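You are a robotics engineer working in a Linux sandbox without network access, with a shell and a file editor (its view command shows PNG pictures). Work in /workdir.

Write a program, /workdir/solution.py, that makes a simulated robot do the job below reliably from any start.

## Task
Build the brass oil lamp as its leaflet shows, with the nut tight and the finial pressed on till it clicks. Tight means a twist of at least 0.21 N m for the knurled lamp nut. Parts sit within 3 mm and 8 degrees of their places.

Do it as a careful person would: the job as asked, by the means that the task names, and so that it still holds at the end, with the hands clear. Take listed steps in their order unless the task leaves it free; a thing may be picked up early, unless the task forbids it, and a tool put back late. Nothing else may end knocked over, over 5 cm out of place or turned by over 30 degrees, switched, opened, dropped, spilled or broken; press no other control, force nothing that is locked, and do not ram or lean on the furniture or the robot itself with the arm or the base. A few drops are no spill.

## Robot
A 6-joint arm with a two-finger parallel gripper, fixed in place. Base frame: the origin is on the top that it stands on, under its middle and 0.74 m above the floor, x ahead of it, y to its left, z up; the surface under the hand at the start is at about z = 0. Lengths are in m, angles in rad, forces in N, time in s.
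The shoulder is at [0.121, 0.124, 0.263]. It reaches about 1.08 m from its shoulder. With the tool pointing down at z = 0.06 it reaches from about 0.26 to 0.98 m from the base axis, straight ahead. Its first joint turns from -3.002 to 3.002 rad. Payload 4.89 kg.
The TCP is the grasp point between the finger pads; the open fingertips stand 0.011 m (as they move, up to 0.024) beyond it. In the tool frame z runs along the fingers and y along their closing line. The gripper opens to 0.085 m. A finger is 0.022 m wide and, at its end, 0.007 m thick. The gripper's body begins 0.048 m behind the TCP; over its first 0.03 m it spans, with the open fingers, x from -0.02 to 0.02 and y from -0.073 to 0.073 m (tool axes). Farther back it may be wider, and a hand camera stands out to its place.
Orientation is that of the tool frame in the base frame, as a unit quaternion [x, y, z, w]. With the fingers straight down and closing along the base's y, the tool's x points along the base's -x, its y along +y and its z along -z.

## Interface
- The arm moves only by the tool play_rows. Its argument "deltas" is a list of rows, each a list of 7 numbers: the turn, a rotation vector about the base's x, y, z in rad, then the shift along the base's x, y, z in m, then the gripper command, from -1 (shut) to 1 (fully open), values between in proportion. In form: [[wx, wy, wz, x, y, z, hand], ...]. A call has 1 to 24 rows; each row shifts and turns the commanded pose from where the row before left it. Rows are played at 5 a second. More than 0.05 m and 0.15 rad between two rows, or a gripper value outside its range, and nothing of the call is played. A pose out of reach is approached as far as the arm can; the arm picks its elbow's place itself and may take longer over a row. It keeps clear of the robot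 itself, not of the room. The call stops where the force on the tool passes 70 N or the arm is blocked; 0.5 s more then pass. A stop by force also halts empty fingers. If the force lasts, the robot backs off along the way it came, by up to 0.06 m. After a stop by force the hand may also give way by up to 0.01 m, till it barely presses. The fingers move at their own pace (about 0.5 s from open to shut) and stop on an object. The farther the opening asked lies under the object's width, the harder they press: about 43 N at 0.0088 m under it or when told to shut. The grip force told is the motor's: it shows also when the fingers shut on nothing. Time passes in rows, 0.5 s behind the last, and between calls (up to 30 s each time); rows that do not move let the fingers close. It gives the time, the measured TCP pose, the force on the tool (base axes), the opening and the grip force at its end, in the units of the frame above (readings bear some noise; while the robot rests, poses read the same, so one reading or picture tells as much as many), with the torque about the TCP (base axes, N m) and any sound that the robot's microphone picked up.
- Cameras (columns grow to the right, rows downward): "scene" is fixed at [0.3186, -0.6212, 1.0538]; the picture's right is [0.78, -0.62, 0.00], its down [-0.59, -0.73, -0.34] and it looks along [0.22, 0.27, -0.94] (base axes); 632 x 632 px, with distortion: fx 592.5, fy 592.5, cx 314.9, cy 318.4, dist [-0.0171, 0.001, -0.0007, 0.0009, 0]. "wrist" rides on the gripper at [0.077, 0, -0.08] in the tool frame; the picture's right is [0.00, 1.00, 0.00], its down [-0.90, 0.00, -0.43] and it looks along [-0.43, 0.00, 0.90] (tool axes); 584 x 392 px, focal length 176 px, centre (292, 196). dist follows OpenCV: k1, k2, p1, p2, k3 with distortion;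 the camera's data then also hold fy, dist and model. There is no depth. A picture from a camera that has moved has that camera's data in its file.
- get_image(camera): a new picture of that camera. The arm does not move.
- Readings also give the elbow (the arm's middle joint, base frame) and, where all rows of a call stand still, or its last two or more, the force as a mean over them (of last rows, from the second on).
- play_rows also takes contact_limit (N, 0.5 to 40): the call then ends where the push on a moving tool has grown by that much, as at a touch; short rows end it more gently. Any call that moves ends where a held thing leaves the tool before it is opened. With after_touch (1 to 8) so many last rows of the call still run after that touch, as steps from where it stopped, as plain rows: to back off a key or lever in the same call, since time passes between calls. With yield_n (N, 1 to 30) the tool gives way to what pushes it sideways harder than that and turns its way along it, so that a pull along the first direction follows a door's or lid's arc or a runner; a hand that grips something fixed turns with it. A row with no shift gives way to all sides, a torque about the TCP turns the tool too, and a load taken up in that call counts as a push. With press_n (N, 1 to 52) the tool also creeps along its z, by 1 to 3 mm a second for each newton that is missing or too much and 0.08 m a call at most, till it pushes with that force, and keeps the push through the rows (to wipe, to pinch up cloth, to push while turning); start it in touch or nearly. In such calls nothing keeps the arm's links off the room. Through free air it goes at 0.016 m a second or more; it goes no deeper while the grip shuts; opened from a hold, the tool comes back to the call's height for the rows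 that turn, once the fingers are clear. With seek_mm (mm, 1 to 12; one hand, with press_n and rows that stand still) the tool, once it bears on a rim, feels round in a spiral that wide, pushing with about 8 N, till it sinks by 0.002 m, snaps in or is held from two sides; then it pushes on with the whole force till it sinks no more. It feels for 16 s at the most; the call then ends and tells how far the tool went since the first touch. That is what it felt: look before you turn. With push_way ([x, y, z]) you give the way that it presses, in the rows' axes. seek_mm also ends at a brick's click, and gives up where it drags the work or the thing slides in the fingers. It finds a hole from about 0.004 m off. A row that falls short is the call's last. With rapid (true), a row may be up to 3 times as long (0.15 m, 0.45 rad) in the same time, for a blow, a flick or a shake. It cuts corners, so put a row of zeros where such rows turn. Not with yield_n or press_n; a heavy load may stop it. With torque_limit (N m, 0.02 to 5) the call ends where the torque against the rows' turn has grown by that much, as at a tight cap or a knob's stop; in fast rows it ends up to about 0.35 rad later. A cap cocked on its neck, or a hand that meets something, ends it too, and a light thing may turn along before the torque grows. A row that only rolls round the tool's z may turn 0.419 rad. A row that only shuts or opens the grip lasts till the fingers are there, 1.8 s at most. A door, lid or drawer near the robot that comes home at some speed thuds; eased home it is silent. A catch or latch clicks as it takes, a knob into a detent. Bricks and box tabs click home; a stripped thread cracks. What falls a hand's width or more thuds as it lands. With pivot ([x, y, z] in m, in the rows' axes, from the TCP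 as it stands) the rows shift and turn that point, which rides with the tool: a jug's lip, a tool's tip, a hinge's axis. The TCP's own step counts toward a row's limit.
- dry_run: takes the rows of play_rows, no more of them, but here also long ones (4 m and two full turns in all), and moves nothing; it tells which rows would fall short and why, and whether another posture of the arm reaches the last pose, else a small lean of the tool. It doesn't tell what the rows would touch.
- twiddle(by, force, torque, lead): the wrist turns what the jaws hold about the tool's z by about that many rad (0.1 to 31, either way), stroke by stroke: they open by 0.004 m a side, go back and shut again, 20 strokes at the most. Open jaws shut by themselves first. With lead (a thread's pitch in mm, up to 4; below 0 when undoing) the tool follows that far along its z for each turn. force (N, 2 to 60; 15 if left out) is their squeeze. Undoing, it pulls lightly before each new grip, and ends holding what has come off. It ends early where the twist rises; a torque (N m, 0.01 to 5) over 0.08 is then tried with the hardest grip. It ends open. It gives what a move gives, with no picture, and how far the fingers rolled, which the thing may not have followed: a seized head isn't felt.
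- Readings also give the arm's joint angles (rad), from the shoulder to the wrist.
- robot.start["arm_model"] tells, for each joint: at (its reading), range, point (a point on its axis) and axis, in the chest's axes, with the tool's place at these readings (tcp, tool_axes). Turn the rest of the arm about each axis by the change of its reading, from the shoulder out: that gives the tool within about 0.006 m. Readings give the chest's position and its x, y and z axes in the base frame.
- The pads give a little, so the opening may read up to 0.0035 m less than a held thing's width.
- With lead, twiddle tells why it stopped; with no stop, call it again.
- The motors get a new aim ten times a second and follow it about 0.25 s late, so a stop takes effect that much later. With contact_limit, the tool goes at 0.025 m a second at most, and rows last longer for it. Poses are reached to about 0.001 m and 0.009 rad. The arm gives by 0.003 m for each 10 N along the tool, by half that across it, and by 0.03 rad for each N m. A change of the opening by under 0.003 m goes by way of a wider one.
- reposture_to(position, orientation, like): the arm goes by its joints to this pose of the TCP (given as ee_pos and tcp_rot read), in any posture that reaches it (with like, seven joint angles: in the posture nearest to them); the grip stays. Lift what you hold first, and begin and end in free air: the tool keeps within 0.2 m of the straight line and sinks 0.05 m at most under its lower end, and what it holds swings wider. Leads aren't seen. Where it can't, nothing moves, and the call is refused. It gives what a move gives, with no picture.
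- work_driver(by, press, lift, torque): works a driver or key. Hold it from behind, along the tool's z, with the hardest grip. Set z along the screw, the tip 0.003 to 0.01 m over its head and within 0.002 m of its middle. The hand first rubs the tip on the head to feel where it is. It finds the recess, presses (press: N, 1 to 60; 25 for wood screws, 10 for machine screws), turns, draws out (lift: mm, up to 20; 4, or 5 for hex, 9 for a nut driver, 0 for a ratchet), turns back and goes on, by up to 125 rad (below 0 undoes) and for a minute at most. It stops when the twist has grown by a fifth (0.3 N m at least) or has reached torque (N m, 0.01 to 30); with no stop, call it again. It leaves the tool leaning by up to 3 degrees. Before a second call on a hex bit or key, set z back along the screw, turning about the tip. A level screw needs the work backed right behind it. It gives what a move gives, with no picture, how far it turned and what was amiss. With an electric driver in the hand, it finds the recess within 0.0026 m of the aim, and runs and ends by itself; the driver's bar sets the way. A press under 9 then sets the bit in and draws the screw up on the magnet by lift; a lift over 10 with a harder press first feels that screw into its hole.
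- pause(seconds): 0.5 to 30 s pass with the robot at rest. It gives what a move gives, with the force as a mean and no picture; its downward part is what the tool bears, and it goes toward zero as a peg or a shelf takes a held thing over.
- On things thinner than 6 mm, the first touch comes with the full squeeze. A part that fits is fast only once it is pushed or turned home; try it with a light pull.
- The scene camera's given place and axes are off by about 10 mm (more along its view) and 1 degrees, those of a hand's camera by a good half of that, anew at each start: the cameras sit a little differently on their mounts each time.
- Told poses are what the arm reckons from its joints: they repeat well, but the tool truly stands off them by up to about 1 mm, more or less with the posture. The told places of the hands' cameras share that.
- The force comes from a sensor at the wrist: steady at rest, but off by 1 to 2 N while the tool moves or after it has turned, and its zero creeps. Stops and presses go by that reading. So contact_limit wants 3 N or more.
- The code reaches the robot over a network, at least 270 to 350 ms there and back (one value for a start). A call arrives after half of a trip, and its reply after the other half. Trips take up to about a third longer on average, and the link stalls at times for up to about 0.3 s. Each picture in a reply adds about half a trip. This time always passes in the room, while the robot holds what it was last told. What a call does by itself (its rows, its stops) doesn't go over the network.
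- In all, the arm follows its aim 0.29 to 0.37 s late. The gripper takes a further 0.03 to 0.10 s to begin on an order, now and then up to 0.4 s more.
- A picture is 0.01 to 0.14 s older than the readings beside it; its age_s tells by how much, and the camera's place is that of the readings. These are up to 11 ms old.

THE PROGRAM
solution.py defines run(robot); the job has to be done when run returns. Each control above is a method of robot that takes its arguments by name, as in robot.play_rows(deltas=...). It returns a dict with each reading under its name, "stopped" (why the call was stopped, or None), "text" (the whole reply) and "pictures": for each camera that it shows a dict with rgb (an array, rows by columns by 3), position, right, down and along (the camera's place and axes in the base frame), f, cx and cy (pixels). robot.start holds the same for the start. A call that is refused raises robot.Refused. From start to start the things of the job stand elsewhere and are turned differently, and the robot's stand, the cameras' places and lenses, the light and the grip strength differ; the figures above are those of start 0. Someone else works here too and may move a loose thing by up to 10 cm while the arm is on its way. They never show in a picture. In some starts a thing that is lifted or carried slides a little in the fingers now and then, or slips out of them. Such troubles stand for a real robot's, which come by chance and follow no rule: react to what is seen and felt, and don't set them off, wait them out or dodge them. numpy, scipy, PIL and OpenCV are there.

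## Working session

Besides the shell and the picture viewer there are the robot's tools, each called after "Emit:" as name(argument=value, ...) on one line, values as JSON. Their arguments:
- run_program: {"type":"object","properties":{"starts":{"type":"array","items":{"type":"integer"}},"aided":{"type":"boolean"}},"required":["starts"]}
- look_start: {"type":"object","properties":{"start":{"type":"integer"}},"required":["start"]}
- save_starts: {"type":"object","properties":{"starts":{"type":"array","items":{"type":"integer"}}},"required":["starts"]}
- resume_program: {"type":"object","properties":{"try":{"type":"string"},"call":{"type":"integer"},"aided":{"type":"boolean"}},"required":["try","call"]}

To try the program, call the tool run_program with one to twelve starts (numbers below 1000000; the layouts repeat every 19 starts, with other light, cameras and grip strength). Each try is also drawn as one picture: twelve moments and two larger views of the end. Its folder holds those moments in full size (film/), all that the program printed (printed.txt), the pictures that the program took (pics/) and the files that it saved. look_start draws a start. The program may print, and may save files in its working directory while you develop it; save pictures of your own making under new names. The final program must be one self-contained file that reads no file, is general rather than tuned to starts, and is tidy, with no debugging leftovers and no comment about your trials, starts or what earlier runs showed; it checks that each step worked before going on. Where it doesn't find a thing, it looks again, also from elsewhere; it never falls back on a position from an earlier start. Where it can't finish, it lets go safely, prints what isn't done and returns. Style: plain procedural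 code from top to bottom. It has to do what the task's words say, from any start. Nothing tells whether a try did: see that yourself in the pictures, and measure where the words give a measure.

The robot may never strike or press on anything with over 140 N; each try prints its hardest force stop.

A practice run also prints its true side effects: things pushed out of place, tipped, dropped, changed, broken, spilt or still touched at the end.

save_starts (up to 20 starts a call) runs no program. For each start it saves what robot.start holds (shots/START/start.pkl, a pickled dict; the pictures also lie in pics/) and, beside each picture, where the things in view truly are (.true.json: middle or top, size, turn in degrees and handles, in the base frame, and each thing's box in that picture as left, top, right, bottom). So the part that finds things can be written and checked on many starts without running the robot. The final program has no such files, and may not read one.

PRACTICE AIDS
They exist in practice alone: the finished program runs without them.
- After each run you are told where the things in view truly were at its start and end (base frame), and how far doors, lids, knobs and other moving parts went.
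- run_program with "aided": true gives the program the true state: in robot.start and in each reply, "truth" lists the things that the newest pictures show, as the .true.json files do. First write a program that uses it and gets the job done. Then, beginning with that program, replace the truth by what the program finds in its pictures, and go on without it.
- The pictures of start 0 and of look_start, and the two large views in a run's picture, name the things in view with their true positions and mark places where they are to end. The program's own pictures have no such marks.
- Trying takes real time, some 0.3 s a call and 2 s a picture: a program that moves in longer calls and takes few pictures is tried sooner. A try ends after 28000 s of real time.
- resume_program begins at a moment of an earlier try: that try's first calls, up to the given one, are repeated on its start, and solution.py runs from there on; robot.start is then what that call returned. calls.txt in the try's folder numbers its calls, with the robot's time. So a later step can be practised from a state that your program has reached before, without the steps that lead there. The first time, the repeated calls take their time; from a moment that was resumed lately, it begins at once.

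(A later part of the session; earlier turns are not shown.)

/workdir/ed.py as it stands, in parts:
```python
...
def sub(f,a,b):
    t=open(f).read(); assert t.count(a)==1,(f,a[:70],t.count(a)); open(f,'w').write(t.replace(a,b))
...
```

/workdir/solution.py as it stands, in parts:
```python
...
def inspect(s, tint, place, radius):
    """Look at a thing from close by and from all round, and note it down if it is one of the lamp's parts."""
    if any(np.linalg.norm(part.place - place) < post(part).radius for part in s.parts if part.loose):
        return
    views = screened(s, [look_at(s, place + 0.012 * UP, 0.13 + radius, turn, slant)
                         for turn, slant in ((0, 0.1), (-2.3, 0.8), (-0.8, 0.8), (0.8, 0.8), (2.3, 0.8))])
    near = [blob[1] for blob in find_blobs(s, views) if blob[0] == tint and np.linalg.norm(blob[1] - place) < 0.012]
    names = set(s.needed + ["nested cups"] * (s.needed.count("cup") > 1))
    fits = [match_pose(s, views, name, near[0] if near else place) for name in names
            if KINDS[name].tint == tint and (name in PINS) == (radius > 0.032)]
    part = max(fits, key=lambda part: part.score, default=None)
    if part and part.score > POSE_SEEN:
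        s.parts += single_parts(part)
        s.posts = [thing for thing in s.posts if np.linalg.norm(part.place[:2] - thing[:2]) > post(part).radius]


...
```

```bash
cd /workdir; cat > e5.py <<'EOF'
from ed import *
sub(C,'''    part = max(fits, key=lambda part: part.score, default=None)
''','''    # One cup's outline is a part of that of two nested cups, and so fits those nearly as well.
    part = max(fits, key=lambda part: part.score * (1.2 if part.kind == "nested cups" else 1), default=None)
''')
EOF
python e5.py; ./mk.sh final; python undef.py; diff solution.py final_v3.py; cp solution.py final_v4.py; rm -rf src_v4; cp -r src src_v4; md5sum solution.py; sed -n 1,330p src/a_arm.py
```

```text
1617 solution.py
long lines []
1000,1001c1000
<     # One cup's outline is a part of that of two nested cups, and so fits those nearly as well.
<     part = max(fits, key=lambda part: part.score * (1.2 if part.kind == "nested cups" else 1), default=None)
---
>     part = max(fits, key=lambda part: part.score, default=None)
b1039e66251e843ce4ef1ef99ee112ec  solution.py
"""Build the brass oil lamp.

The hand camera finds the parts and the rod. Each part is taken with its axis upright, lowered to its seat and
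only then let go. Low on the rod the hand leans, so that the rod passes beside it.

A stance is (x, y, z, yaw, lean): the place of the TCP, the bearing of the hand's camera side, and how far the
hand leans to that side. The fingers always close along a level line.
"""
import re
from collections import Counter, namedtuple
from contextlib import suppress
from itertools import dropwhile
from types import SimpleNamespace

import cv2
import numpy as np
from scipy.optimize import least_squares, linear_sum_assignment
from scipy.spatial.transform import Rotation

UP = np.array([0.0, 0.0, 1.0])


def kind(tint, outline, hole, width, waist, tips):
    """Shape of a part, given in mm: rings (radius, height) of its outline, whether it has a hole on top, and the
    width at which, the height at which and the height down to which the fingers take it."""
    outline = np.array(outline) / 1000
    return SimpleNamespace(tint=tint, outline=outline, hole=hole, width=width / 1000, waist=waist / 1000,
                           tips=tips / 1000, radius=outline[:, 0].max(), height=outline[:, 1].max())


KINDS = {
    "foot": kind("brass", [(59.5, 0), (60, 5), (45, 15), (30, 22), (12, 26)], False, 120, 5, 2),
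    "collar": kind("brass", [(23.5, 0), (23.5, 7.5), (11.5, 14)], True, 48, 6, 2.5),
    "large baluster": kind("brass", [(10, 0), (14.5, 5), (18.5, 13), (19, 19), (15.5, 27), (11, 32)], True, 40, 16, 6),
    "large tier": kind("brass", [(73.5, 0), (74, 4), (12, 16)], True, 24, 12, 5.5),
    "cup": kind("brass", [(10, 0), (16.5, 18.5), (17.2, 28)], False, 35, 24, 17),
    "nested cups": kind("brass", [(10, 0), (16.5, 18.5), (17.8, 28), (17.8, 43)], False, 35, 39, 32),
    "red bead": kind("red", [(11, 0), (15.5, 5), (16, 11), (12.5, 17)], True, 32, 8.5, 2),
    "small baluster": kind("brass", [(10, 0), (13, 10), (13, 14), (10.5, 24)], True, 28, 12, 4),
    "small tier": kind("brass", [(51, 0), (51.5, 4), (12, 16)], True, 24, 12, 6),
    "green bead": kind("green", [(10.5, 0), (14.5, 6), (15, 11), (12, 17)], True, 32, 8.5, 3),
    "blue disc": kind("blue", [(21, 0), (21.2, 7.5), (10, 13.3)], True, 42, 5, 2),
    "nut": kind("brass", [(9, 0), (12.5, 3.5), (13.7, 13.2)], True, 29, 8, 3),
    "finial": kind("brass", [(7.5, 0), (11, 14), (10.5, 20.5), (4.2, 30), (0.5, 34)], False, 24, 16, 8),
}
ROD_RADIUS, ROD_TOP, ROD_THREAD = 0.004, 0.2005, 0.029
HOLE_RADIUS, RIM_RADIUS, MARK_SEEN = 0.0042, 0.0168, 0.2
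PINS = {"large tier": (6, 0.06), "small tier": (4, 0.04)}
REVERSIBLE = ("large baluster", "small baluster", "red bead", "green bead")
PLATE, PIN_TOP = 0.004, 0.013

SHOULDER = np.array([0.06, 0.0, 0.263])
UPPER_ARM, FOREARM, WRIST_SIDE, WRIST_OUT, TOOL_LENGTH = 0.425, 0.392, 0.134, 0.1, 0.242
FULL_OPENING, HALF_FINGER = 0.085, 0.011
FAR, WIDE_BERTH, LINK_BERTH, TIGHTEST = 0.05, 0.03, 0.008, -0.004

Post = namedtuple("Post", "x y radius top bottom", defaults=[-1.0])
MAST, PEDESTAL = Post(-0.09, -0.17, 0.03, 1.0), Post(0.0, 0.0, 0.12, 0.08)


class Trouble(Exception):
    """A step that could not be done."""


class NoWay(Trouble):
    """A place that the arm can't get to."""


class Slipped(Trouble):
    """A part that has left the fingers."""


class DeadEnd(Exception):
    """Something that trying again won't mend."""


# ---------------------------------------------------------------- the arm's shape

def unit(vectors):
    return vectors / np.linalg.norm(vectors, axis=-1, keepdims=True)


def bearing(angle):
    return np.stack([np.cos(angle), np.sin(angle), np.zeros_like(angle)], -1)


def heading(vector):
    return np.arctan2(vector[1], vector[0])


def wrap(angle):
    return (angle + np.pi) % (2 * np.pi) - np.pi


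def attitude(yaw, lean):
    """The tool's axes, as columns."""
    side, cos, sin = bearing(yaw), np.cos(lean)[..., None], np.sin(lean)[..., None]
    x, z = side * cos - UP * sin, -UP * cos - side * sin
    return np.stack([x, np.cross(z, x), z], -1)


def posture(stances):
    """Inverse kinematics: first joint, last joint, how far the stance is within reach, and balls that cover the arm."""
    axes = attitude(stances[:, 3], stances[:, 4])
    x, z = axes[..., 0], axes[..., 2]
    wrist = stances[:, :3] - TOOL_LENGTH * z - SHOULDER
    spread = np.hypot(wrist[:, 0], wrist[:, 1])
    swing = np.arctan2(wrist[:, 1], wrist[:, 0]) - np.arcsin(np.minimum(WRIST_SIDE / spread, 1))
    ahead, left = bearing(swing), bearing(swing + np.pi / 2)
    out = unit(np.cross(z, left))
    joint = wrist - WRIST_OUT * out
    far, high = (joint * ahead).sum(1), joint[:, 2]
    bend = np.arccos(np.clip((far ** 2 + high ** 2 - UPPER_ARM ** 2 - FOREARM ** 2) / (2 * UPPER_ARM * FOREARM), -1, 1))
    pitch = np.arctan2(far, high) - np.arctan2(FOREARM * np.sin(bend), UPPER_ARM + FOREARM * np.cos(bend))
    roll = np.arctan2((x * np.cross(out, z)).sum(1), -(x * out).sum(1))
    span = np.hypot(far, high)
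    slack = np.min([3 * (UPPER_ARM + FOREARM - 0.001 - span), span - 0.165, spread - 0.245,
                    np.hypot(*(stances[:, :2] - SHOULDER[:2]).T) - 0.19,
                    0.2 * (2.9 - abs(swing)), 0.4 * (pitch + 0.75), 0.2 * (2.98 - abs(roll))], 0)
    elbow = UPPER_ARM * (ahead * np.sin(pitch)[:, None] + UP * np.cos(pitch)[:, None])
    forearm_end = joint - WRIST_SIDE * left
    links = [(0.5 * elbow + 0.138 * left, elbow + 0.138 * left, 0.062),
             (elbow, forearm_end, 0.047),
             (0.2 * elbow + 0.8 * forearm_end - 0.02 * left, joint, 0.064),
             (joint - 0.02 * out, wrist + 0.02 * out, 0.052),
             (wrist - 0.03 * z, wrist + 0.07 * z, 0.047),
             (wrist + 0.07 * z, wrist + 0.118 * z, 0.036)]
    steps = np.linspace(0, 1, 7)[:, None]
    balls = np.concatenate([a[:, None] + steps * (b - a)[:, None] for a, b, _ in links], 1) + SHOULDER
    return swing, roll, slack, balls, np.repeat([radius for _, _, radius in links], len(steps))


def fingertip(opening):
    """How far the fingertips stand beyond the TCP."""
    return np.sqrt(0.0572 ** 2 - (opening / 2 - 0.0053) ** 2) - 0.0324


def block(low, high, step):
    ticks = [np.linspace(a, b, int(np.ceil((b - a) / step)) + 1) for a, b in zip(low, high)]
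    return np.stack(np.meshgrid(*ticks), -1).reshape(-1, 3)


def hand_points(opening):
    """Points that fill the hand, in tool axes, each with the room that it needs round it."""
    y, z = opening / 2, fingertip(opening)
    rings = block((0, 0, -0.12), (2 * np.pi, 0, -0.078), 0.25)
    pieces = [(block((-HALF_FINGER, y, z - 0.04), (HALF_FINGER, y + 0.008, z), 0.008), 0.0),
              (block((-0.02, y + 0.002, z - 0.055), (0.02, y + 0.03, z - 0.04), 0.015), 0.002),
              (block((-0.02, 0, -0.078), (0.02, 0.073, -0.048), 0.01)[::2], 0.0),
              (block((-0.02, 0, -0.048), (0.02, 0.01, -0.048), 0.005), -0.003),
              (0.0375 * bearing(rings[:, 0]) + rings[:, 2:] * UP, 0.0),
              (block((-0.052, 0, -0.118), (-0.034, 0.018, -0.075), 0.009), 0.0),
              (block((0.066, 0, -0.112), (0.095, 0.018, -0.075), 0.015), 0.004),
              (block((0.036, 0, -0.125), (0.07, 0.01, -0.105), 0.02), 0.004)]
    points = np.vstack([piece for piece, _ in pieces])
    room = np.concatenate([np.full(len(piece), need) for piece, need in pieces])
    return np.vstack([points, points * [1, -1, 1]]), np.tile(room, 2)


def upright(part):
    return part.axis[2] > 0.99


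def post(part):
    """An upright cylinder round a part."""
    shape, (x, y, z) = KINDS[part.kind], part.place
    if abs(part.axis[2]) < 0.99:
        return Post(x, y, np.hypot(shape.radius, 0.4 * shape.height), z + 2 * shape.radius)
    if part.kind in PINS and not part.loose:
        return Post(x, y, shape.radius, z + PIN_TOP, z)
    return Post(x, y, shape.radius, z + shape.height, z if part.kind == "cup" and not part.loose else -1.0)


def clearance(s, stances, opening, skip=None, load=None):
    """The smallest gap between the robot and the room in each stance; -1 where the stance is out of reach."""
    _, _, slack, balls, radii = posture(stances)
    result, reachable = np.full(len(stances), -1.0), slack > 0
    stances, balls = stances[reachable], balls[reachable]
    hand, room = hand_points(opening)
    load = np.zeros((0, 3)) if load is None else load
    carried = stances[:, None, :3] + np.vstack([load, hand]) @ attitude(stances[:, 3], stances[:, 4]).transpose(0, 2, 1)
    points = np.concatenate([carried, balls], 1).astype(np.float32)
    x, y, z = np.ascontiguousarray(points.transpose(2, 0, 1))
    gaps = np.where(np.linalg.norm(points - stances[:, None, :3], axis=2) > 0.09, z, FAR).astype(np.float32)
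    gaps[:, :len(load)] = FAR
    posts = [post(part) for part in s.parts if part is not skip] + s.posts + [MAST, PEDESTAL]
    if s.rod is not None:
        posts.append(Post(*s.rod[:2], ROD_RADIUS, ROD_TOP))
    for post_x, post_y, radius, top, bottom in posts:
        near = (abs(x - post_x) < radius + 0.1) & (abs(y - post_y) < radius + 0.1) & (z < top + 0.1)
        beside = np.hypot(x[near] - post_x, y[near] - post_y) - radius
        above = np.maximum(z[near] - top, bottom - z[near])
        gap = np.where((beside > 0) & (above > 0), np.hypot(beside, above), np.maximum(beside, above))
        gaps[near] = np.minimum(gaps[near], gap)
    gaps[:, -len(radii):] -= LINK_BERTH
    for normals, offsets in s.solids:
        gaps = np.minimum(gaps, np.max([points @ normal - offset for normal, offset in zip(normals, offsets)], 0))
    gaps = gaps - np.r_[np.zeros(len(load)), room, radii]
    result[reachable] = np.minimum(gaps.min(1, initial=FAR), slack[reachable])
    return result


def solid(axes, origin, low, high):
    """A box with the given axes (rows), as the planes that bound it."""
    normals = np.vstack([axes, -axes])
    return normals.astype(np.float32), (normals @ origin + np.r_[high, np.negative(low)]).astype(np.float32)


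# ---------------------------------------------------------------- moving

def tool_pose(s):
    return np.array(s.reply["ee_pos"]), Rotation.from_quat(s.reply["tcp_rot"]).as_matrix()


def present_stance(s):
    position, axes = tool_pose(s)
    return np.r_[position, np.arctan2(axes[0, 1], -axes[1, 1]), np.arctan2(-axes[2, 0], -axes[2, 2])]


def moved(stances, offsets):
    return stances + offsets @ np.eye(3, 5)


def raised(stances, height):
    return moved(stances, height * UP)


def play(s, rows, **options):
    """Play rows of (turn, shift) with the present grip command; tell whether they all ran."""
    command = float(np.clip(2 * s.command / FULL_OPENING - 1, -1, 1))
    rows = [[float(value) for value in row] + [command] for row in rows]
    for first in range(0, len(rows), 24):
        s.reply = s.robot.play_rows(deltas=rows[first:first + 24], **options)
        if s.reply["stopped"]:
            return False
        if any("out of reach" in reading for reading in s.reply):
            raise NoWay("the arm does not reach there")
    return True


def shift(s, offset, step=0.03, **options):
    count = int(np.linalg.norm(offset) / step) + 1
    return play(s, [np.r_[0, 0, 0, offset / count]] * count, **options)


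def set_fingers(s, opening):
    s.command = opening
    play(s, [np.zeros(6)] * 2)


def rows_through(s, stances):
    position, axes = tool_pose(s)
    rows = []
    for stance in stances:
        next_axes = attitude(stance[3], stance[4])
        rows.append(np.r_[Rotation.from_matrix(next_axes @ axes.T).as_rotvec(), stance[:3] - position])
        position, axes = stance[:3], next_axes
    return rows


def to_polar(stance):
    """A stance about the first joint's axis, its yaw counted in whole turns as the last joint has it."""
    swing, roll = posture(stance[None])[:2]
    yaw = swing[0] - roll[0] + np.pi
    x, y = stance[:2] - SHOULDER[:2]
    return np.array([np.hypot(x, y), np.arctan2(y, x), stance[2], yaw + wrap(stance[3] - yaw), stance[4]])


def from_polar(polar):
    return np.c_[SHOULDER[:2] + polar[:, :1] * bearing(polar[:, 1])[:, :2], polar[:, 2:]]


def path_through(corners, fineness=1):
    """Stances through corners in polar form, `fineness` to a row; the hand slows down at each corner."""
    path = []
    for a, b in zip(corners, corners[1:]):
        change = abs(b - a)
        length = np.linalg.norm(change[:3] * [1, max(a[0], b[0]), 1])
        count = int(fineness * max(length / 0.04, np.hypot(*change[3:]) / 0.13))
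        if length + change[3:].sum() > 0.002:
            steps = np.r_[np.arange(1, count + 2) / (count + 1), 1]
            path.append(from_polar(a + steps[:, None] * (b - a)))
    return np.vstack(path) if path else from_polar(corners[-1][None])


def lifted(polar, height):
    """The polar stance at no less than this height, drawn in as far as the reach demands."""
    trials = np.tile(np.r_[polar[:2], max(height, polar[2]), polar[3:]], (40, 1))
    trials[:, 0] -= np.arange(40) * 0.005
    return trials[(posture(from_polar(trials))[2] > 0.01).argmax()]


def travel(s, goal, opening=None):
    """Go to a stance by a short way that keeps well clear of things; a part is carried no higher than need be."""
    start, end = to_polar(present_stance(s)), to_polar(goal)
    width = max(s.reply["grip_width"], opening or 0)
    tightest = clearance(s, np.array([present_stance(s), goal]), width, s.held, s.load)
    ways = [[start, end]] + [[start, lifted(start, height), lifted(end, height), end]
                             for height in (0.12, 0.19, 0.26, 0.32, 0.4)]
    for _ in range(60 if s.solids else 0):
        scatter = s.random.uniform(-1, 1, (2, 5)) * [0.12, 0.2, 0, 0, 0]
        heights = s.random.uniform(0.1, 0.42, 2)
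        ways.append([start, lifted(start + scatter[0], heights[0]), lifted(end + scatter[1], heights[1]), end])
    enough = min(0.8 * tightest.min(), tightest.min() - 0.001, 0.015)
    best_cost, best_gap, best = np.inf, -1, None
    for number, corners in enumerate(ways):
        path = path_through(corners, 3)
        gaps = clearance(s, path, width, s.held, s.load)
        cost = (np.maximum(WIDE_BERTH - gaps, 0) ** 2 + 2e-6 + 1e-4 * path[:, 2] ** 2 * (s.held is not None)).sum()
        if cost < best_cost and gaps.min() > min(tightest[0] - 0.002, max(tightest[1], TIGHTEST) - 0.002, 0):
            best_cost, best_gap, best = cost, gaps.min(), corners
        if best_gap >= WIDE_BERTH or (number >= 5 and best_gap > enough):
            break
    if best is None:
        raise NoWay("no clear way for the arm")
    s.command = s.command if opening is None else opening
    if not play(s, rows_through(s, path_through(best))):
        raise Trouble(f"the arm was stopped on its way ({s.reply['stopped']})")


def settle(s, goal, within=0.0004):
    """Close in on a nearby stance. The arm ignores tiny steps, so each correction rides on a short lift."""
    for gain in (1, 1, 0.7, 0.6, 0.5):
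        row = rows_through(s, [goal])[0]
        if np.linalg.norm(row[3:5]) < within and abs(row[5]) < 0.001 and np.linalg.norm(row[:3]) < 0.012:
            return
        lift = np.r_[0, 0, 0, 0.008 * UP]
        count = int(max(np.linalg.norm(row[3:]) / 0.03, np.linalg.norm(row[:3]) / 0.1)) + 1
        play(s, [(gain * row + lift) / count] * count + [np.zeros(6), -lift])
```

Emit:
run_program(starts=[135,137,139,141,143,145])

```text
start 135: the program ran to its end; ended at 1873 s after 810 calls; force stops 0; side effects: none; picture: runs/042_start135/film.png
truly, at the start (base frame, m): lamp foot middle [0.571, -0.419, 0.1], turned 118.0 degrees; wide brass collar middle [0.443, -0.218, 0.007], turned 117.0 degrees; large baluster middle [0.838, -0.259, 0.016], turned 8.0 degrees; large lamp tier middle [0.387, -0.079, 0.008], turned -56.0 degrees; oil cup middle [0.696, -0.481, 0.014], turned 12.0 degrees; oil cup middle [0.81, -0.641, 0.014], turned -3.0 degrees; oil cup middle [0.784, -0.353, 0.014], turned 128.0 degrees; oil cup middle [0.888, -0.347, 0.014], turned -80.0 degrees; oil cup middle [0.522, -0.161, 0.014], turned 167.0 degrees; oil cup middle [0.986, -0.278, 0.014], turned 47.0 degrees; red enamel bead middle [0.613, -0.196, 0.009], turned -17.0 degrees; small baluster middle [0.878, -0.447, 0.012], turned 176.0 degrees; small lamp tier middle [0.516, 0.093, 0.008], turned -84.0 degrees; oil cup middle [0.498, -0.325, 0.014], turned 169.0 degrees; oil cup middle [0.756, -0.442, 0.014], turned -54.0 degrees; oil cup middle [0.647, -0.577, 0.014], turned 12.0 degrees
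truly, at the end (base frame, m): lamp foot middle [0.571, -0.419, 0.1], turned 118.0 degrees; large lamp tier middle [0.571, -0.42, 0.08], turned -5.0 degrees; oil cup middle [0.561, -0.381, 0.147], turned 34.0 degrees; oil cup middle [0.576, -0.36, 0.09], turned -10.0 degrees; oil cup middle [0.609, -0.41, 0.147], turned 151.0 degrees; oil cup middle [0.566, -0.479, 0.09], turned -102.0 degrees; oil cup middle [0.581, -0.458, 0.147], turned 144.0 degrees; oil cup middle [0.522, -0.386, 0.09], turned -91.0 degrees; small lamp tier middle [0.571, -0.42, 0.137], turned -120.0 degrees; oil cup middle [0.532, -0.43, 0.147], turned -143.0 degrees; oil cup middle [0.62, -0.454, 0.09], turned -140.0 degrees; oil cup middle [0.517, -0.445, 0.09], turned -2.0 degrees; oil cup middle [0.625, -0.394, 0.09], turned 149.0 degrees; green enamel bead middle [0.571, -0.42, 0.153], turned -132.0 degrees; blue enamel canopy middle [0.57, -0.42, 0.168], turned -82.0 degrees; knurled lamp nut middle [0.571, -0.419, 0.181], turned -14.0 degrees
Looking again: the cup has slipped out of the fingers.
Looking again: the red bead has slipped out of the fingers.
Looking again: the blue disc has slid in the fingers.
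Looking again: the arm was stopped on its way (stopped in row 13: the held thing left the tool; the commanded pose is now the measured one).
The lamp is built.

start 137: the program ran to its end; ended at 1588 s after 646 calls; force stops 0; side effects: none; picture: runs/042_start137/film.png
truly, at the start (base frame, m): lamp foot middle [0.198, -0.582, 0.1], turned 88.0 degrees; wide brass collar middle [0.062, -0.534, 0.007], turned -70.0 degrees; large baluster middle [0.2, -0.705, 0.016], turned -80.0 degrees; large lamp tier middle [0.066, -0.315, 0.008], turned 39.0 degrees; oil cup middle [0.336, -0.794, 0.014], turned -99.0 degrees; oil cup middle [0.251, -0.83, 0.014], turned 41.0 degrees; oil cup middle [0.326, -0.913, 0.014], turned 58.0 degrees; oil cup middle [0.107, -0.941, 0.014], turned 58.0 degrees; oil cup middle [0.399, -0.931, 0.014], turned 80.0 degrees; oil cup middle [0.232, -0.963, 0.014], turned 49.0 degrees; red enamel bead middle [0.32, -0.427, 0.009], turned -123.0 degrees; small baluster middle [0.064, -0.741, 0.012], turned -39.0 degrees; small lamp tier middle [0.372, -0.243, 0.008], turned 79.0 degrees; oil cup middle [0.395, -0.853, 0.014], turned -154.0 degrees; oil cup middle [0.378, -0.707, 0.014], turned 93.0 degrees; oil cup middle [0.128, -0.705, 0.014], turned 7.0 degrees
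truly, at the end (base frame, m): lamp foot middle [0.199, -0.582, 0.1], turned 88.0 degrees; large lamp tier middle [0.199, -0.582, 0.08], turned 159.0 degrees; oil cup middle [0.236, -0.629, 0.09], turned -108.0 degrees; oil cup middle [0.238, -0.582, 0.147], turned 105.0 degrees; oil cup middle [0.162, -0.535, 0.09], turned 54.0 degrees; oil cup middle [0.177, -0.638, 0.09], turned 53.0 degrees; oil cup middle [0.257, -0.573, 0.09], turned 40.0 degrees; oil cup middle [0.22, -0.527, 0.09], turned 54.0 degrees; small lamp tier middle [0.199, -0.582, 0.137], turned 46.0 degrees; oil cup middle [0.14, -0.591, 0.09], turned -176.0 degrees; oil cup middle [0.199, -0.542, 0.147], turned 77.0 degrees; oil cup middle [0.159, -0.582, 0.147], turned -70.0 degrees; oil cup middle [0.199, -0.622, 0.147], turned 67.0 degrees; blue enamel canopy middle [0.199, -0.582, 0.168], turned -112.0 degrees; knurled lamp nut middle [0.199, -0.582, 0.181], turned -162.0 degrees; pointed finial middle [0.199, -0.582, 0.208], turned 69.0 degrees
Looking again: the cup is not where it was.
The lamp is built.

start 139: the program ran to its end; ended at 1842 s after 755 calls; force stops 0; side effects: none; picture: runs/042_start139/film.png
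truly, at the start (base frame, m): lamp foot middle [0.567, -0.357, 0.1], turned 92.0 degrees; wide brass collar middle [0.434, -0.267, 0.007], turned 100.0 degrees; large baluster middle [0.606, -0.605, 0.016], turned -128.0 degrees; large lamp tier middle [0.318, -0.157, 0.008], turned -51.0 degrees; oil cup middle [0.752, -0.292, 0.014], turned 157.0 degrees; oil cup middle [0.57, -0.542, 0.014], turned -49.0 degrees; oil cup middle [0.865, -0.303, 0.014], turned 8.0 degrees; oil cup middle [1.045, -0.306, 0.014], turned 94.0 degrees; oil cup middle [0.899, -0.51, 0.014], turned 178.0 degrees; oil cup middle [0.775, -0.47, 0.014], turned -37.0 degrees; red enamel bead middle [0.374, 0.037, 0.009], turned 112.0 degrees; small baluster middle [0.82, -0.343, 0.012], turned 44.0 degrees; small lamp tier middle [0.556, 0.129, 0.008], turned -164.0 degrees; oil cup middle [0.627, -0.205, 0.014], turned 68.0 degrees; oil cup middle [0.716, -0.52, 0.014], turned -8.0 degrees; oil cup middle [1.003, -0.238, 0.014], turned -107.0 degrees
truly, at the end (base frame, m): large lamp tier middle [0.567, -0.357, 0.08], turned 22.0 degrees; oil cup middle [0.589, -0.413, 0.09], turned 148.0 degrees; oil cup middle [0.602, -0.373, 0.147], turned -45.0 degrees; oil cup middle [0.545, -0.301, 0.09], turned 24.0 degrees; oil cup middle [0.626, -0.365, 0.09], turned -5.0 degrees; oil cup middle [0.604, -0.31, 0.09], turned 156.0 degrees; oil cup middle [0.507, -0.348, 0.09], turned -44.0 degrees; small lamp tier middle [0.567, -0.356, 0.137], turned 110.0 degrees; oil cup middle [0.583, -0.321, 0.147], turned 104.0 degrees; oil cup middle [0.529, -0.404, 0.09], turned -38.0 degrees; oil cup middle [0.549, -0.393, 0.147], turned -63.0 degrees; oil cup middle [0.53, -0.34, 0.147], turned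 18.0 degrees; blue enamel canopy middle [0.567, -0.357, 0.168], turned 79.0 degrees; knurled lamp nut middle [0.567, -0.357, 0.181], turned 40.0 degrees; pointed finial middle [0.567, -0.357, 0.208], turned -26.0 degrees
Looking again: the collar has slipped out of the fingers.
Looking again: the cup could not be taken as it stood.
Looking again: the green bead has slipped out of the fingers.
The lamp is built.

start 141: the program ran to its end; ended at 1646 s after 705 calls; force stops 0; side effects: none; picture: runs/042_start141/film.png
truly, at the start (base frame, m): lamp foot middle [0.243, -0.634, 0.1], turned -83.0 degrees; wide brass collar middle [0.064, -0.565, 0.007], turned 175.0 degrees; large baluster middle [0.412, -0.61, 0.016], turned 0.0 degrees; large lamp tier middle [0.144, -0.312, 0.008], turned -3.0 degrees; oil cup middle [0.04, -0.744, 0.014], turned 27.0 degrees; oil cup middle [0.154, -0.762, 0.014], turned 65.0 degrees; oil cup middle [0.243, -0.967, 0.014], turned -1.0 degrees; oil cup middle [0.434, -0.757, 0.014], turned 123.0 degrees; oil cup middle [0.231, -0.746, 0.014], turned 30.0 degrees; oil cup middle [0.353, -0.899, 0.014], turned -72.0 degrees; red enamel bead middle [0.218, -0.488, 0.009], turned -167.0 degrees; small baluster middle [0.363, -0.784, 0.012], turned 106.0 degrees; small lamp tier middle [0.404, -0.296, 0.008], turned -143.0 degrees; oil cup middle [0.111, -0.833, 0.014], turned -39.0 degrees; oil cup middle [0.279, -0.894, 0.014], turned -141.0 degrees; oil cup middle [0.344, -0.652, 0.014], turned -91.0 degrees
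truly, at the end (base frame, m): lamp foot middle [0.243, -0.634, 0.1], turned -83.0 degrees; large lamp tier middle [0.243, -0.635, 0.08], turned 120.0 degrees; oil cup middle [0.21, -0.613, 0.147], turned 71.0 degrees; oil cup middle [0.243, -0.694, 0.09], turned 83.0 degrees; oil cup middle [0.295, -0.664, 0.09], turned -56.0 degrees; oil cup middle [0.192, -0.604, 0.09], turned 41.0 degrees; oil cup middle [0.277, -0.655, 0.147], turned -105.0 degrees; oil cup middle [0.295, -0.605, 0.09], turned -120.0 degrees; small lamp tier middle [0.243, -0.634, 0.137], turned -167.0 degrees; oil cup middle [0.192, -0.664, 0.09], turned -39.0 degrees; oil cup middle [0.243, -0.575, 0.09], turned -144.0 degrees; oil cup middle [0.264, -0.601, 0.147], turned 15.0 degrees; oil cup middle [0.222, -0.668, 0.147], turned -104.0 degrees; blue enamel canopy middle [0.244, -0.634, 0.168], turned -25.0 degrees; knurled lamp nut middle [0.243, -0.634, 0.181], turned 142.0 degrees; pointed finial middle [0.243, -0.634, 0.208], turned 133.0 degrees
Looking again: the arm was stopped on its way (stopped in row 9: the held thing left the tool; the commanded pose is now the measured one).
Looking again: the nut has slid in the fingers.
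The lamp is built.

start 143: the program ran to its end; ended at 1241 s after 463 calls; force stops 0; side effects: none; picture: runs/042_start143/film.png
truly, at the start (base frame, m): lamp foot middle [0.617, -0.26, 0.1], turned -45.0 degrees; wide brass collar middle [0.456, -0.233, 0.007], turned -44.0 degrees; large baluster middle [0.799, -0.472, 0.016], turned 76.0 degrees; large lamp tier middle [0.347, -0.14, 0.008], turned -67.0 degrees; oil cup middle [0.548, -0.379, 0.014], turned -91.0 degrees; oil cup middle [1.046, -0.283, 0.014], turned 105.0 degrees; oil cup middle [0.698, -0.485, 0.014], turned -30.0 degrees; oil cup middle [0.447, -0.38, 0.014], turned -135.0 degrees; oil cup middle [0.593, -0.435, 0.014], turned 89.0 degrees; oil cup middle [0.62, -0.556, 0.014], turned 93.0 degrees; red enamel bead middle [0.537, -0.145, 0.009], turned -129.0 degrees; small baluster middle [0.868, -0.355, 0.012], turned 93.0 degrees; small lamp tier middle [0.544, 0.099, 0.008], turned 23.0 degrees; oil cup middle [0.922, -0.45, 0.014], turned -35.0 degrees; oil cup middle [0.668, -0.403, 0.014], turned 80.0 degrees; oil cup middle [0.788, -0.243, 0.014], turned 11.0 degrees
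truly, at the end (base frame, m): lamp foot middle [0.616, -0.261, 0.1], turned -45.0 degrees; wide brass collar middle [0.456, -0.233, 0.007], turned -44.0 degrees; large baluster middle [0.799, -0.472, 0.016], turned 76.0 degrees; large lamp tier middle [0.347, -0.14, 0.008], turned -67.0 degrees; oil cup middle [0.548, -0.379, 0.014], turned -91.0 degrees; oil cup middle [1.046, -0.283, 0.014], turned 105.0 degrees; oil cup middle [0.698, -0.485, 0.014], turned -30.0 degrees; oil cup middle [0.447, -0.38, 0.014], turned -135.0 degrees; oil cup middle [0.593, -0.435, 0.014], turned 89.0 degrees; oil cup middle [0.62, -0.556, 0.014], turned 93.0 degrees; small baluster middle [0.868, -0.355, 0.012], turned 93.0 degrees; small lamp tier middle [0.544, 0.099, 0.008], turned 23.0 degrees; oil cup middle [0.922, -0.45, 0.014], turned -35.0 degrees; oil cup middle [0.668, -0.403, 0.014], turned 80.0 degrees; oil cup middle [0.788, -0.243, 0.014], turned 11.0 degrees; oil cup middle [0.936, -0.334, 0.014], turned 159.0 degrees
Looking again: too few parts were found.
Looking again: too few parts were found.
Looking again: too few parts were found.
Looking again: too few parts were found.
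Looking again: too few parts were found.
Looking again: too few parts were found.
Looking again: too few parts were found.
Looking again: too few parts were found.
Looking again: too few parts were found.
Looking again: too few parts were found.
Looking again: too few parts were found.
Looking again: too few parts were found.
Looking again: too few parts were found.
Looking again: too few parts were found.
Looking again: too few parts were found.
Looking again: too few parts were found.
Looking again: too few parts were found.
Looking again: too few parts were found.
Looking again: too few parts were found.
Looking again: too few parts were found.
Stopped: too few parts were found. Not set on the lamp: collar, large baluster, large tier, cup, cup, cup, cup, cup, cup, red bead, small baluster, small tier, cup, cup, cup, cup, green bead, blue disc, nut, finial.

start 145: the program ran to its end; ended at 1426 s after 597 calls; force stops 0; side effects: none; picture: runs/042_start145/film.png
truly, at the start (base frame, m): lamp foot middle [0.129, -0.616, 0.1], turned 34.0 degrees; wide brass collar middle [0.103, -0.461, 0.007], turned -166.0 degrees; large baluster middle [0.21, -0.741, 0.016], turned -106.0 degrees; large lamp tier middle [0.241, -0.267, 0.008], turned 95.0 degrees; oil cup middle [0.339, -0.503, 0.014], turned 84.0 degrees; oil cup middle [0.266, -0.474, 0.014], turned -161.0 degrees; oil cup middle [0.318, -0.876, 0.014], turned -95.0 degrees; oil cup middle [0.244, -0.949, 0.014], turned 109.0 degrees; oil cup middle [0.158, -0.887, 0.014], turned -149.0 degrees; oil cup middle [0.415, -0.959, 0.014], turned 65.0 degrees; red enamel bead middle [0.402, -0.664, 0.009], turned 77.0 degrees; small baluster middle [0.255, -0.644, 0.012],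 turned 99.0 degrees; small lamp tier middle [0.5, -0.217, 0.008], turned 94.0 degrees; oil cup middle [0.338, -0.753, 0.014], turned 147.0 degrees; oil cup middle [0.497, -0.906, 0.014], turned 24.0 degrees; oil cup middle [0.103, -0.743, 0.014], turned 147.0 degrees
truly, at the end (base frame, m): large lamp tier middle [0.129, -0.616, 0.08], turned 149.0 degrees; oil cup middle [0.09, -0.612, 0.147], turned 9.0 degrees; oil cup middle [0.125, -0.655, 0.147], turned -175.0 degrees; oil cup middle [0.069, -0.615, 0.09], turned -140.0 degrees; oil cup middle [0.1, -0.564, 0.09], turned 94.0 degrees; oil cup middle [0.098, -0.667, 0.09], turned -149.0 degrees; oil cup middle [0.16, -0.565, 0.09], turned 51.0 degrees; small lamp tier middle [0.129, -0.616, 0.137], turned -51.0 degrees; oil cup middle [0.158, -0.669, 0.09], turned 139.0 degrees; oil cup middle [0.189, -0.617, 0.09], turned -32.0 degrees; oil cup middle [0.169, -0.62, 0.147], turned 66.0 degrees; oil cup middle [0.133, -0.577, 0.147], turned -171.0 degrees; blue enamel canopy middle [0.129, -0.616, 0.168], turned -164.0 degrees; knurled lamp nut middle [0.129, -0.616, 0.181], turned 13.0 degrees; pointed finial middle [0.129, -0.616, 0.208], turned -21.0 degrees
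The lamp is built.
```

View /workdir/runs/042_start143/film.png

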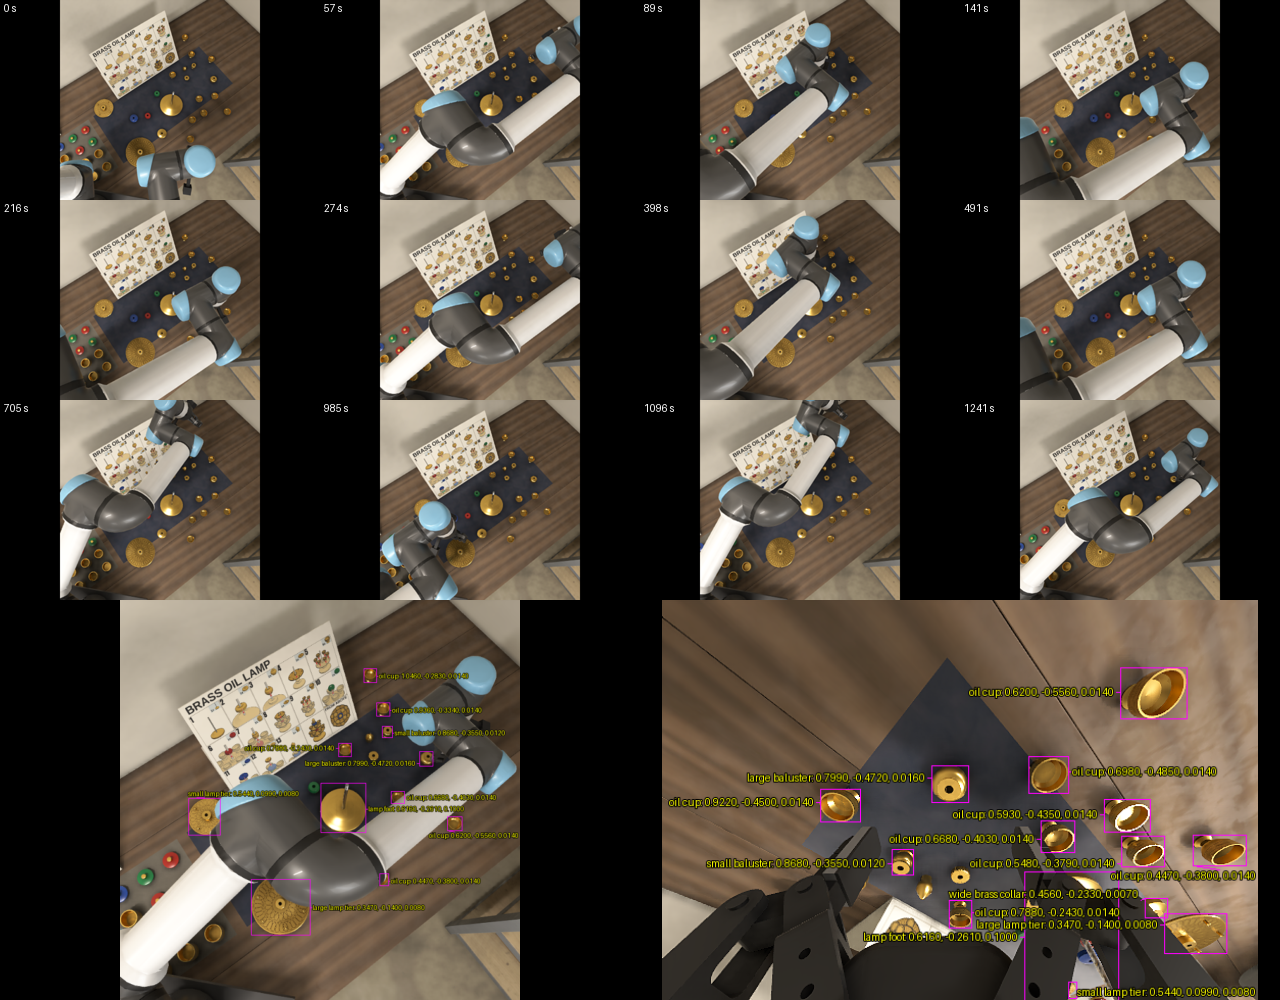

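```bash
cd /workdir; ls runs/042_start143/pics | head -30; ls runs/042_start143/pics | wc -l; head -40 runs/042_start143/calls.txt; cat pseudo.py; sed -n 330,420p src/a_arm.py
```

```text
000_scene.json
000_scene.png
000_wrist.json
000_wrist.png
004_wrist.json
004_wrist.png
010_wrist.json
010_wrist.png
013_wrist.json
013_wrist.png
017_wrist.json
017_wrist.png
020_wrist.json
020_wrist.png
022_wrist.json
022_wrist.png
025_wrist.json
025_wrist.png
027_wrist.json
027_wrist.png
033_wrist.json
033_wrist.png
035_wrist.json
035_wrist.png
040_wrist.json
040_wrist.png
043_wrist.json
043_wrist.png
045_wrist.json
045_wrist.png
386
1 17.5 s play_rows
2 19.2 s play_rows
3 19.5 s get_image
4 23.7 s play_rows
5 24.9 s play_rows
6 26.0 s play_rows
7 28.2 s play_rows
8 28.5 s get_image
9 34.5 s play_rows
10 34.8 s get_image
11 40.9 s play_rows
12 43.8 s play_rows
13 44.1 s get_image
14 49.7 s play_rows
15 50.0 s get_image
16 53.2 s play_rows
17 53.5 s get_image
18 57.1 s play_rows
19 57.3 s get_image
20 61.3 s play_rows
21 61.6 s get_image
22 72.5 s play_rows
23 73.7 s play_rows
24 78.1 s play_rows
25 78.4 s get_image
26 82.9 s play_rows
27 83.2 s get_image
28 89.2 s play_rows
29 90.6 s play_rows
30 90.8 s get_image
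31 96.9 s play_rows
32 97.2 s get_image
33 101.2 s play_rows
34 101.5 s get_image
35 104.7 s play_rows
36 105.0 s get_image
37 108.6 s play_rows
38 108.9 s get_image
39 114.6 s play_rows
40 115.7 s play_rows
"""Rebuild views from the saved pictures of an unaided run."""
exec(open('/workdir/off.py').read())
import glob,json
from PIL import Image
def numbers(run): return sorted(int(re.findall(r'(\d+)_wrist',f)[0]) for f in glob.glob(f'/workdir/runs/{run}/pics/*_wrist.png'))
def load(s,run,n,width=.085):
    f=f'/workdir/runs/{run}/pics/{n:03d}_wrist'; p=json.load(open(f+'.json')); p['rgb']=np.asarray(Image.open(f+'.png').convert('RGB'))
    Cm=np.stack([p['right'],p['down'],p['along']],1); T=np.array([[0,-.9016,-.4325],[1,0,0],[0,-.4325,.9016]])
    R=Rotation.from_matrix(Cm@T.T)
    s.reply=dict(ee_pos=np.array(p['position'])-R.apply(CAMERA),tcp_rot=R.as_quat(),grip_width=width)
    return make_view(s,p)
def begin(run):
    s=SimpleNamespace(random=np.random.default_rng(0),roll=0,mount=np.zeros(6),calibrated=False,untouched=True,needed=list(ORDER),parts=[],posts=[],solids=[],screens=[],rod=None,drags=0,chosen=None,held=None,load=None)
    N=numbers(run)[1:]
    for k in (1,3,5):
        V=[load(s,run,n) for n in N[:k]]
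        if find_mat(s,V): break
    furnish(s,V); V=[load(s,run,n) for n in N[k:k+7]]
    calibrate(s,screened(s,V),[n for n in s.needed if n in PINS or KINDS[n].tint!='brass']); find_mat(s,[hide(v,[]) for v in V]); furnish(s,V)
    sort_out(s,V,None); holed=[p.kind for p in s.parts if p.loose and KINDS[p.kind].hole]
    V+=[load(s,run,n) for n in N[k+7:k+12]]; calibrate(s,screened(s,V),holed); sort_out(s,V,None)
    V=[load(s,run,n) for n in N[k+12:k+15]]; move_lamp(s,match_rod(s,V,s.rod,.02)[0])
    return s


# ---------------------------------------------------------------- choosing how to hold a part

YAWS = np.radians(np.arange(0, 360, 7.5))
LEANS = np.radians([0, 6, 12, 18, 24, 30, 36, 39, 42, 46, 50])
SWING, FULL_SWING = (-1.1, 0.81), 1.85


def pinching_stances(point, width, depth, yaws, lean):
    """Stances in which the pads meet a thing of this width at `point` and reach down by `depth` below it."""
    cos, sin, tip = np.cos(lean), abs(np.sin(lean)), fingertip(width)
    near = depth * sin / cos
    far = min(depth * cos / max(sin, 1e-6), 2 * HALF_FINGER / cos - near)
    along = (HALF_FINGER * cos - tip * sin + (near - far) / 2) * np.sign(lean)
    height = HALF_FINGER * sin + tip * cos - depth
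    return np.c_[point - along * bearing(yaws) + height * UP, yaws, np.full(len(yaws), lean)]


def holding_stances(name, place, yaws, lean):
    """Stances in which the pads meet the waist of an upright part whose underside is at `place`."""
    shape = KINDS[name]
    return pinching_stances(place + shape.waist * UP, shape.width, shape.waist - shape.tips, yaws, lean)


def best_holds(s, part, place, opening, rises, leans=LEANS):
    """For each lean: the stance with most room for holding the part at `place` and straight above, and that room."""
    holds = []
    for lean in leans:
        stances = holding_stances(part.kind, place, YAWS, lean)
        gaps = clearance(s, stances, opening, part)
        for rise in rises:
            free = gaps > 0
            gaps[free] = np.minimum(gaps[free], clearance(s, raised(stances[free], rise), opening, part))
        scores = np.minimum(gaps, 0.008) + 0.1 * np.minimum(gaps, 0.03) - 0.0008 * abs(posture(stances)[1] - s.roll)
        holds.append((gaps[scores.argmax()], stances[scores.argmax()]))
    return holds
```

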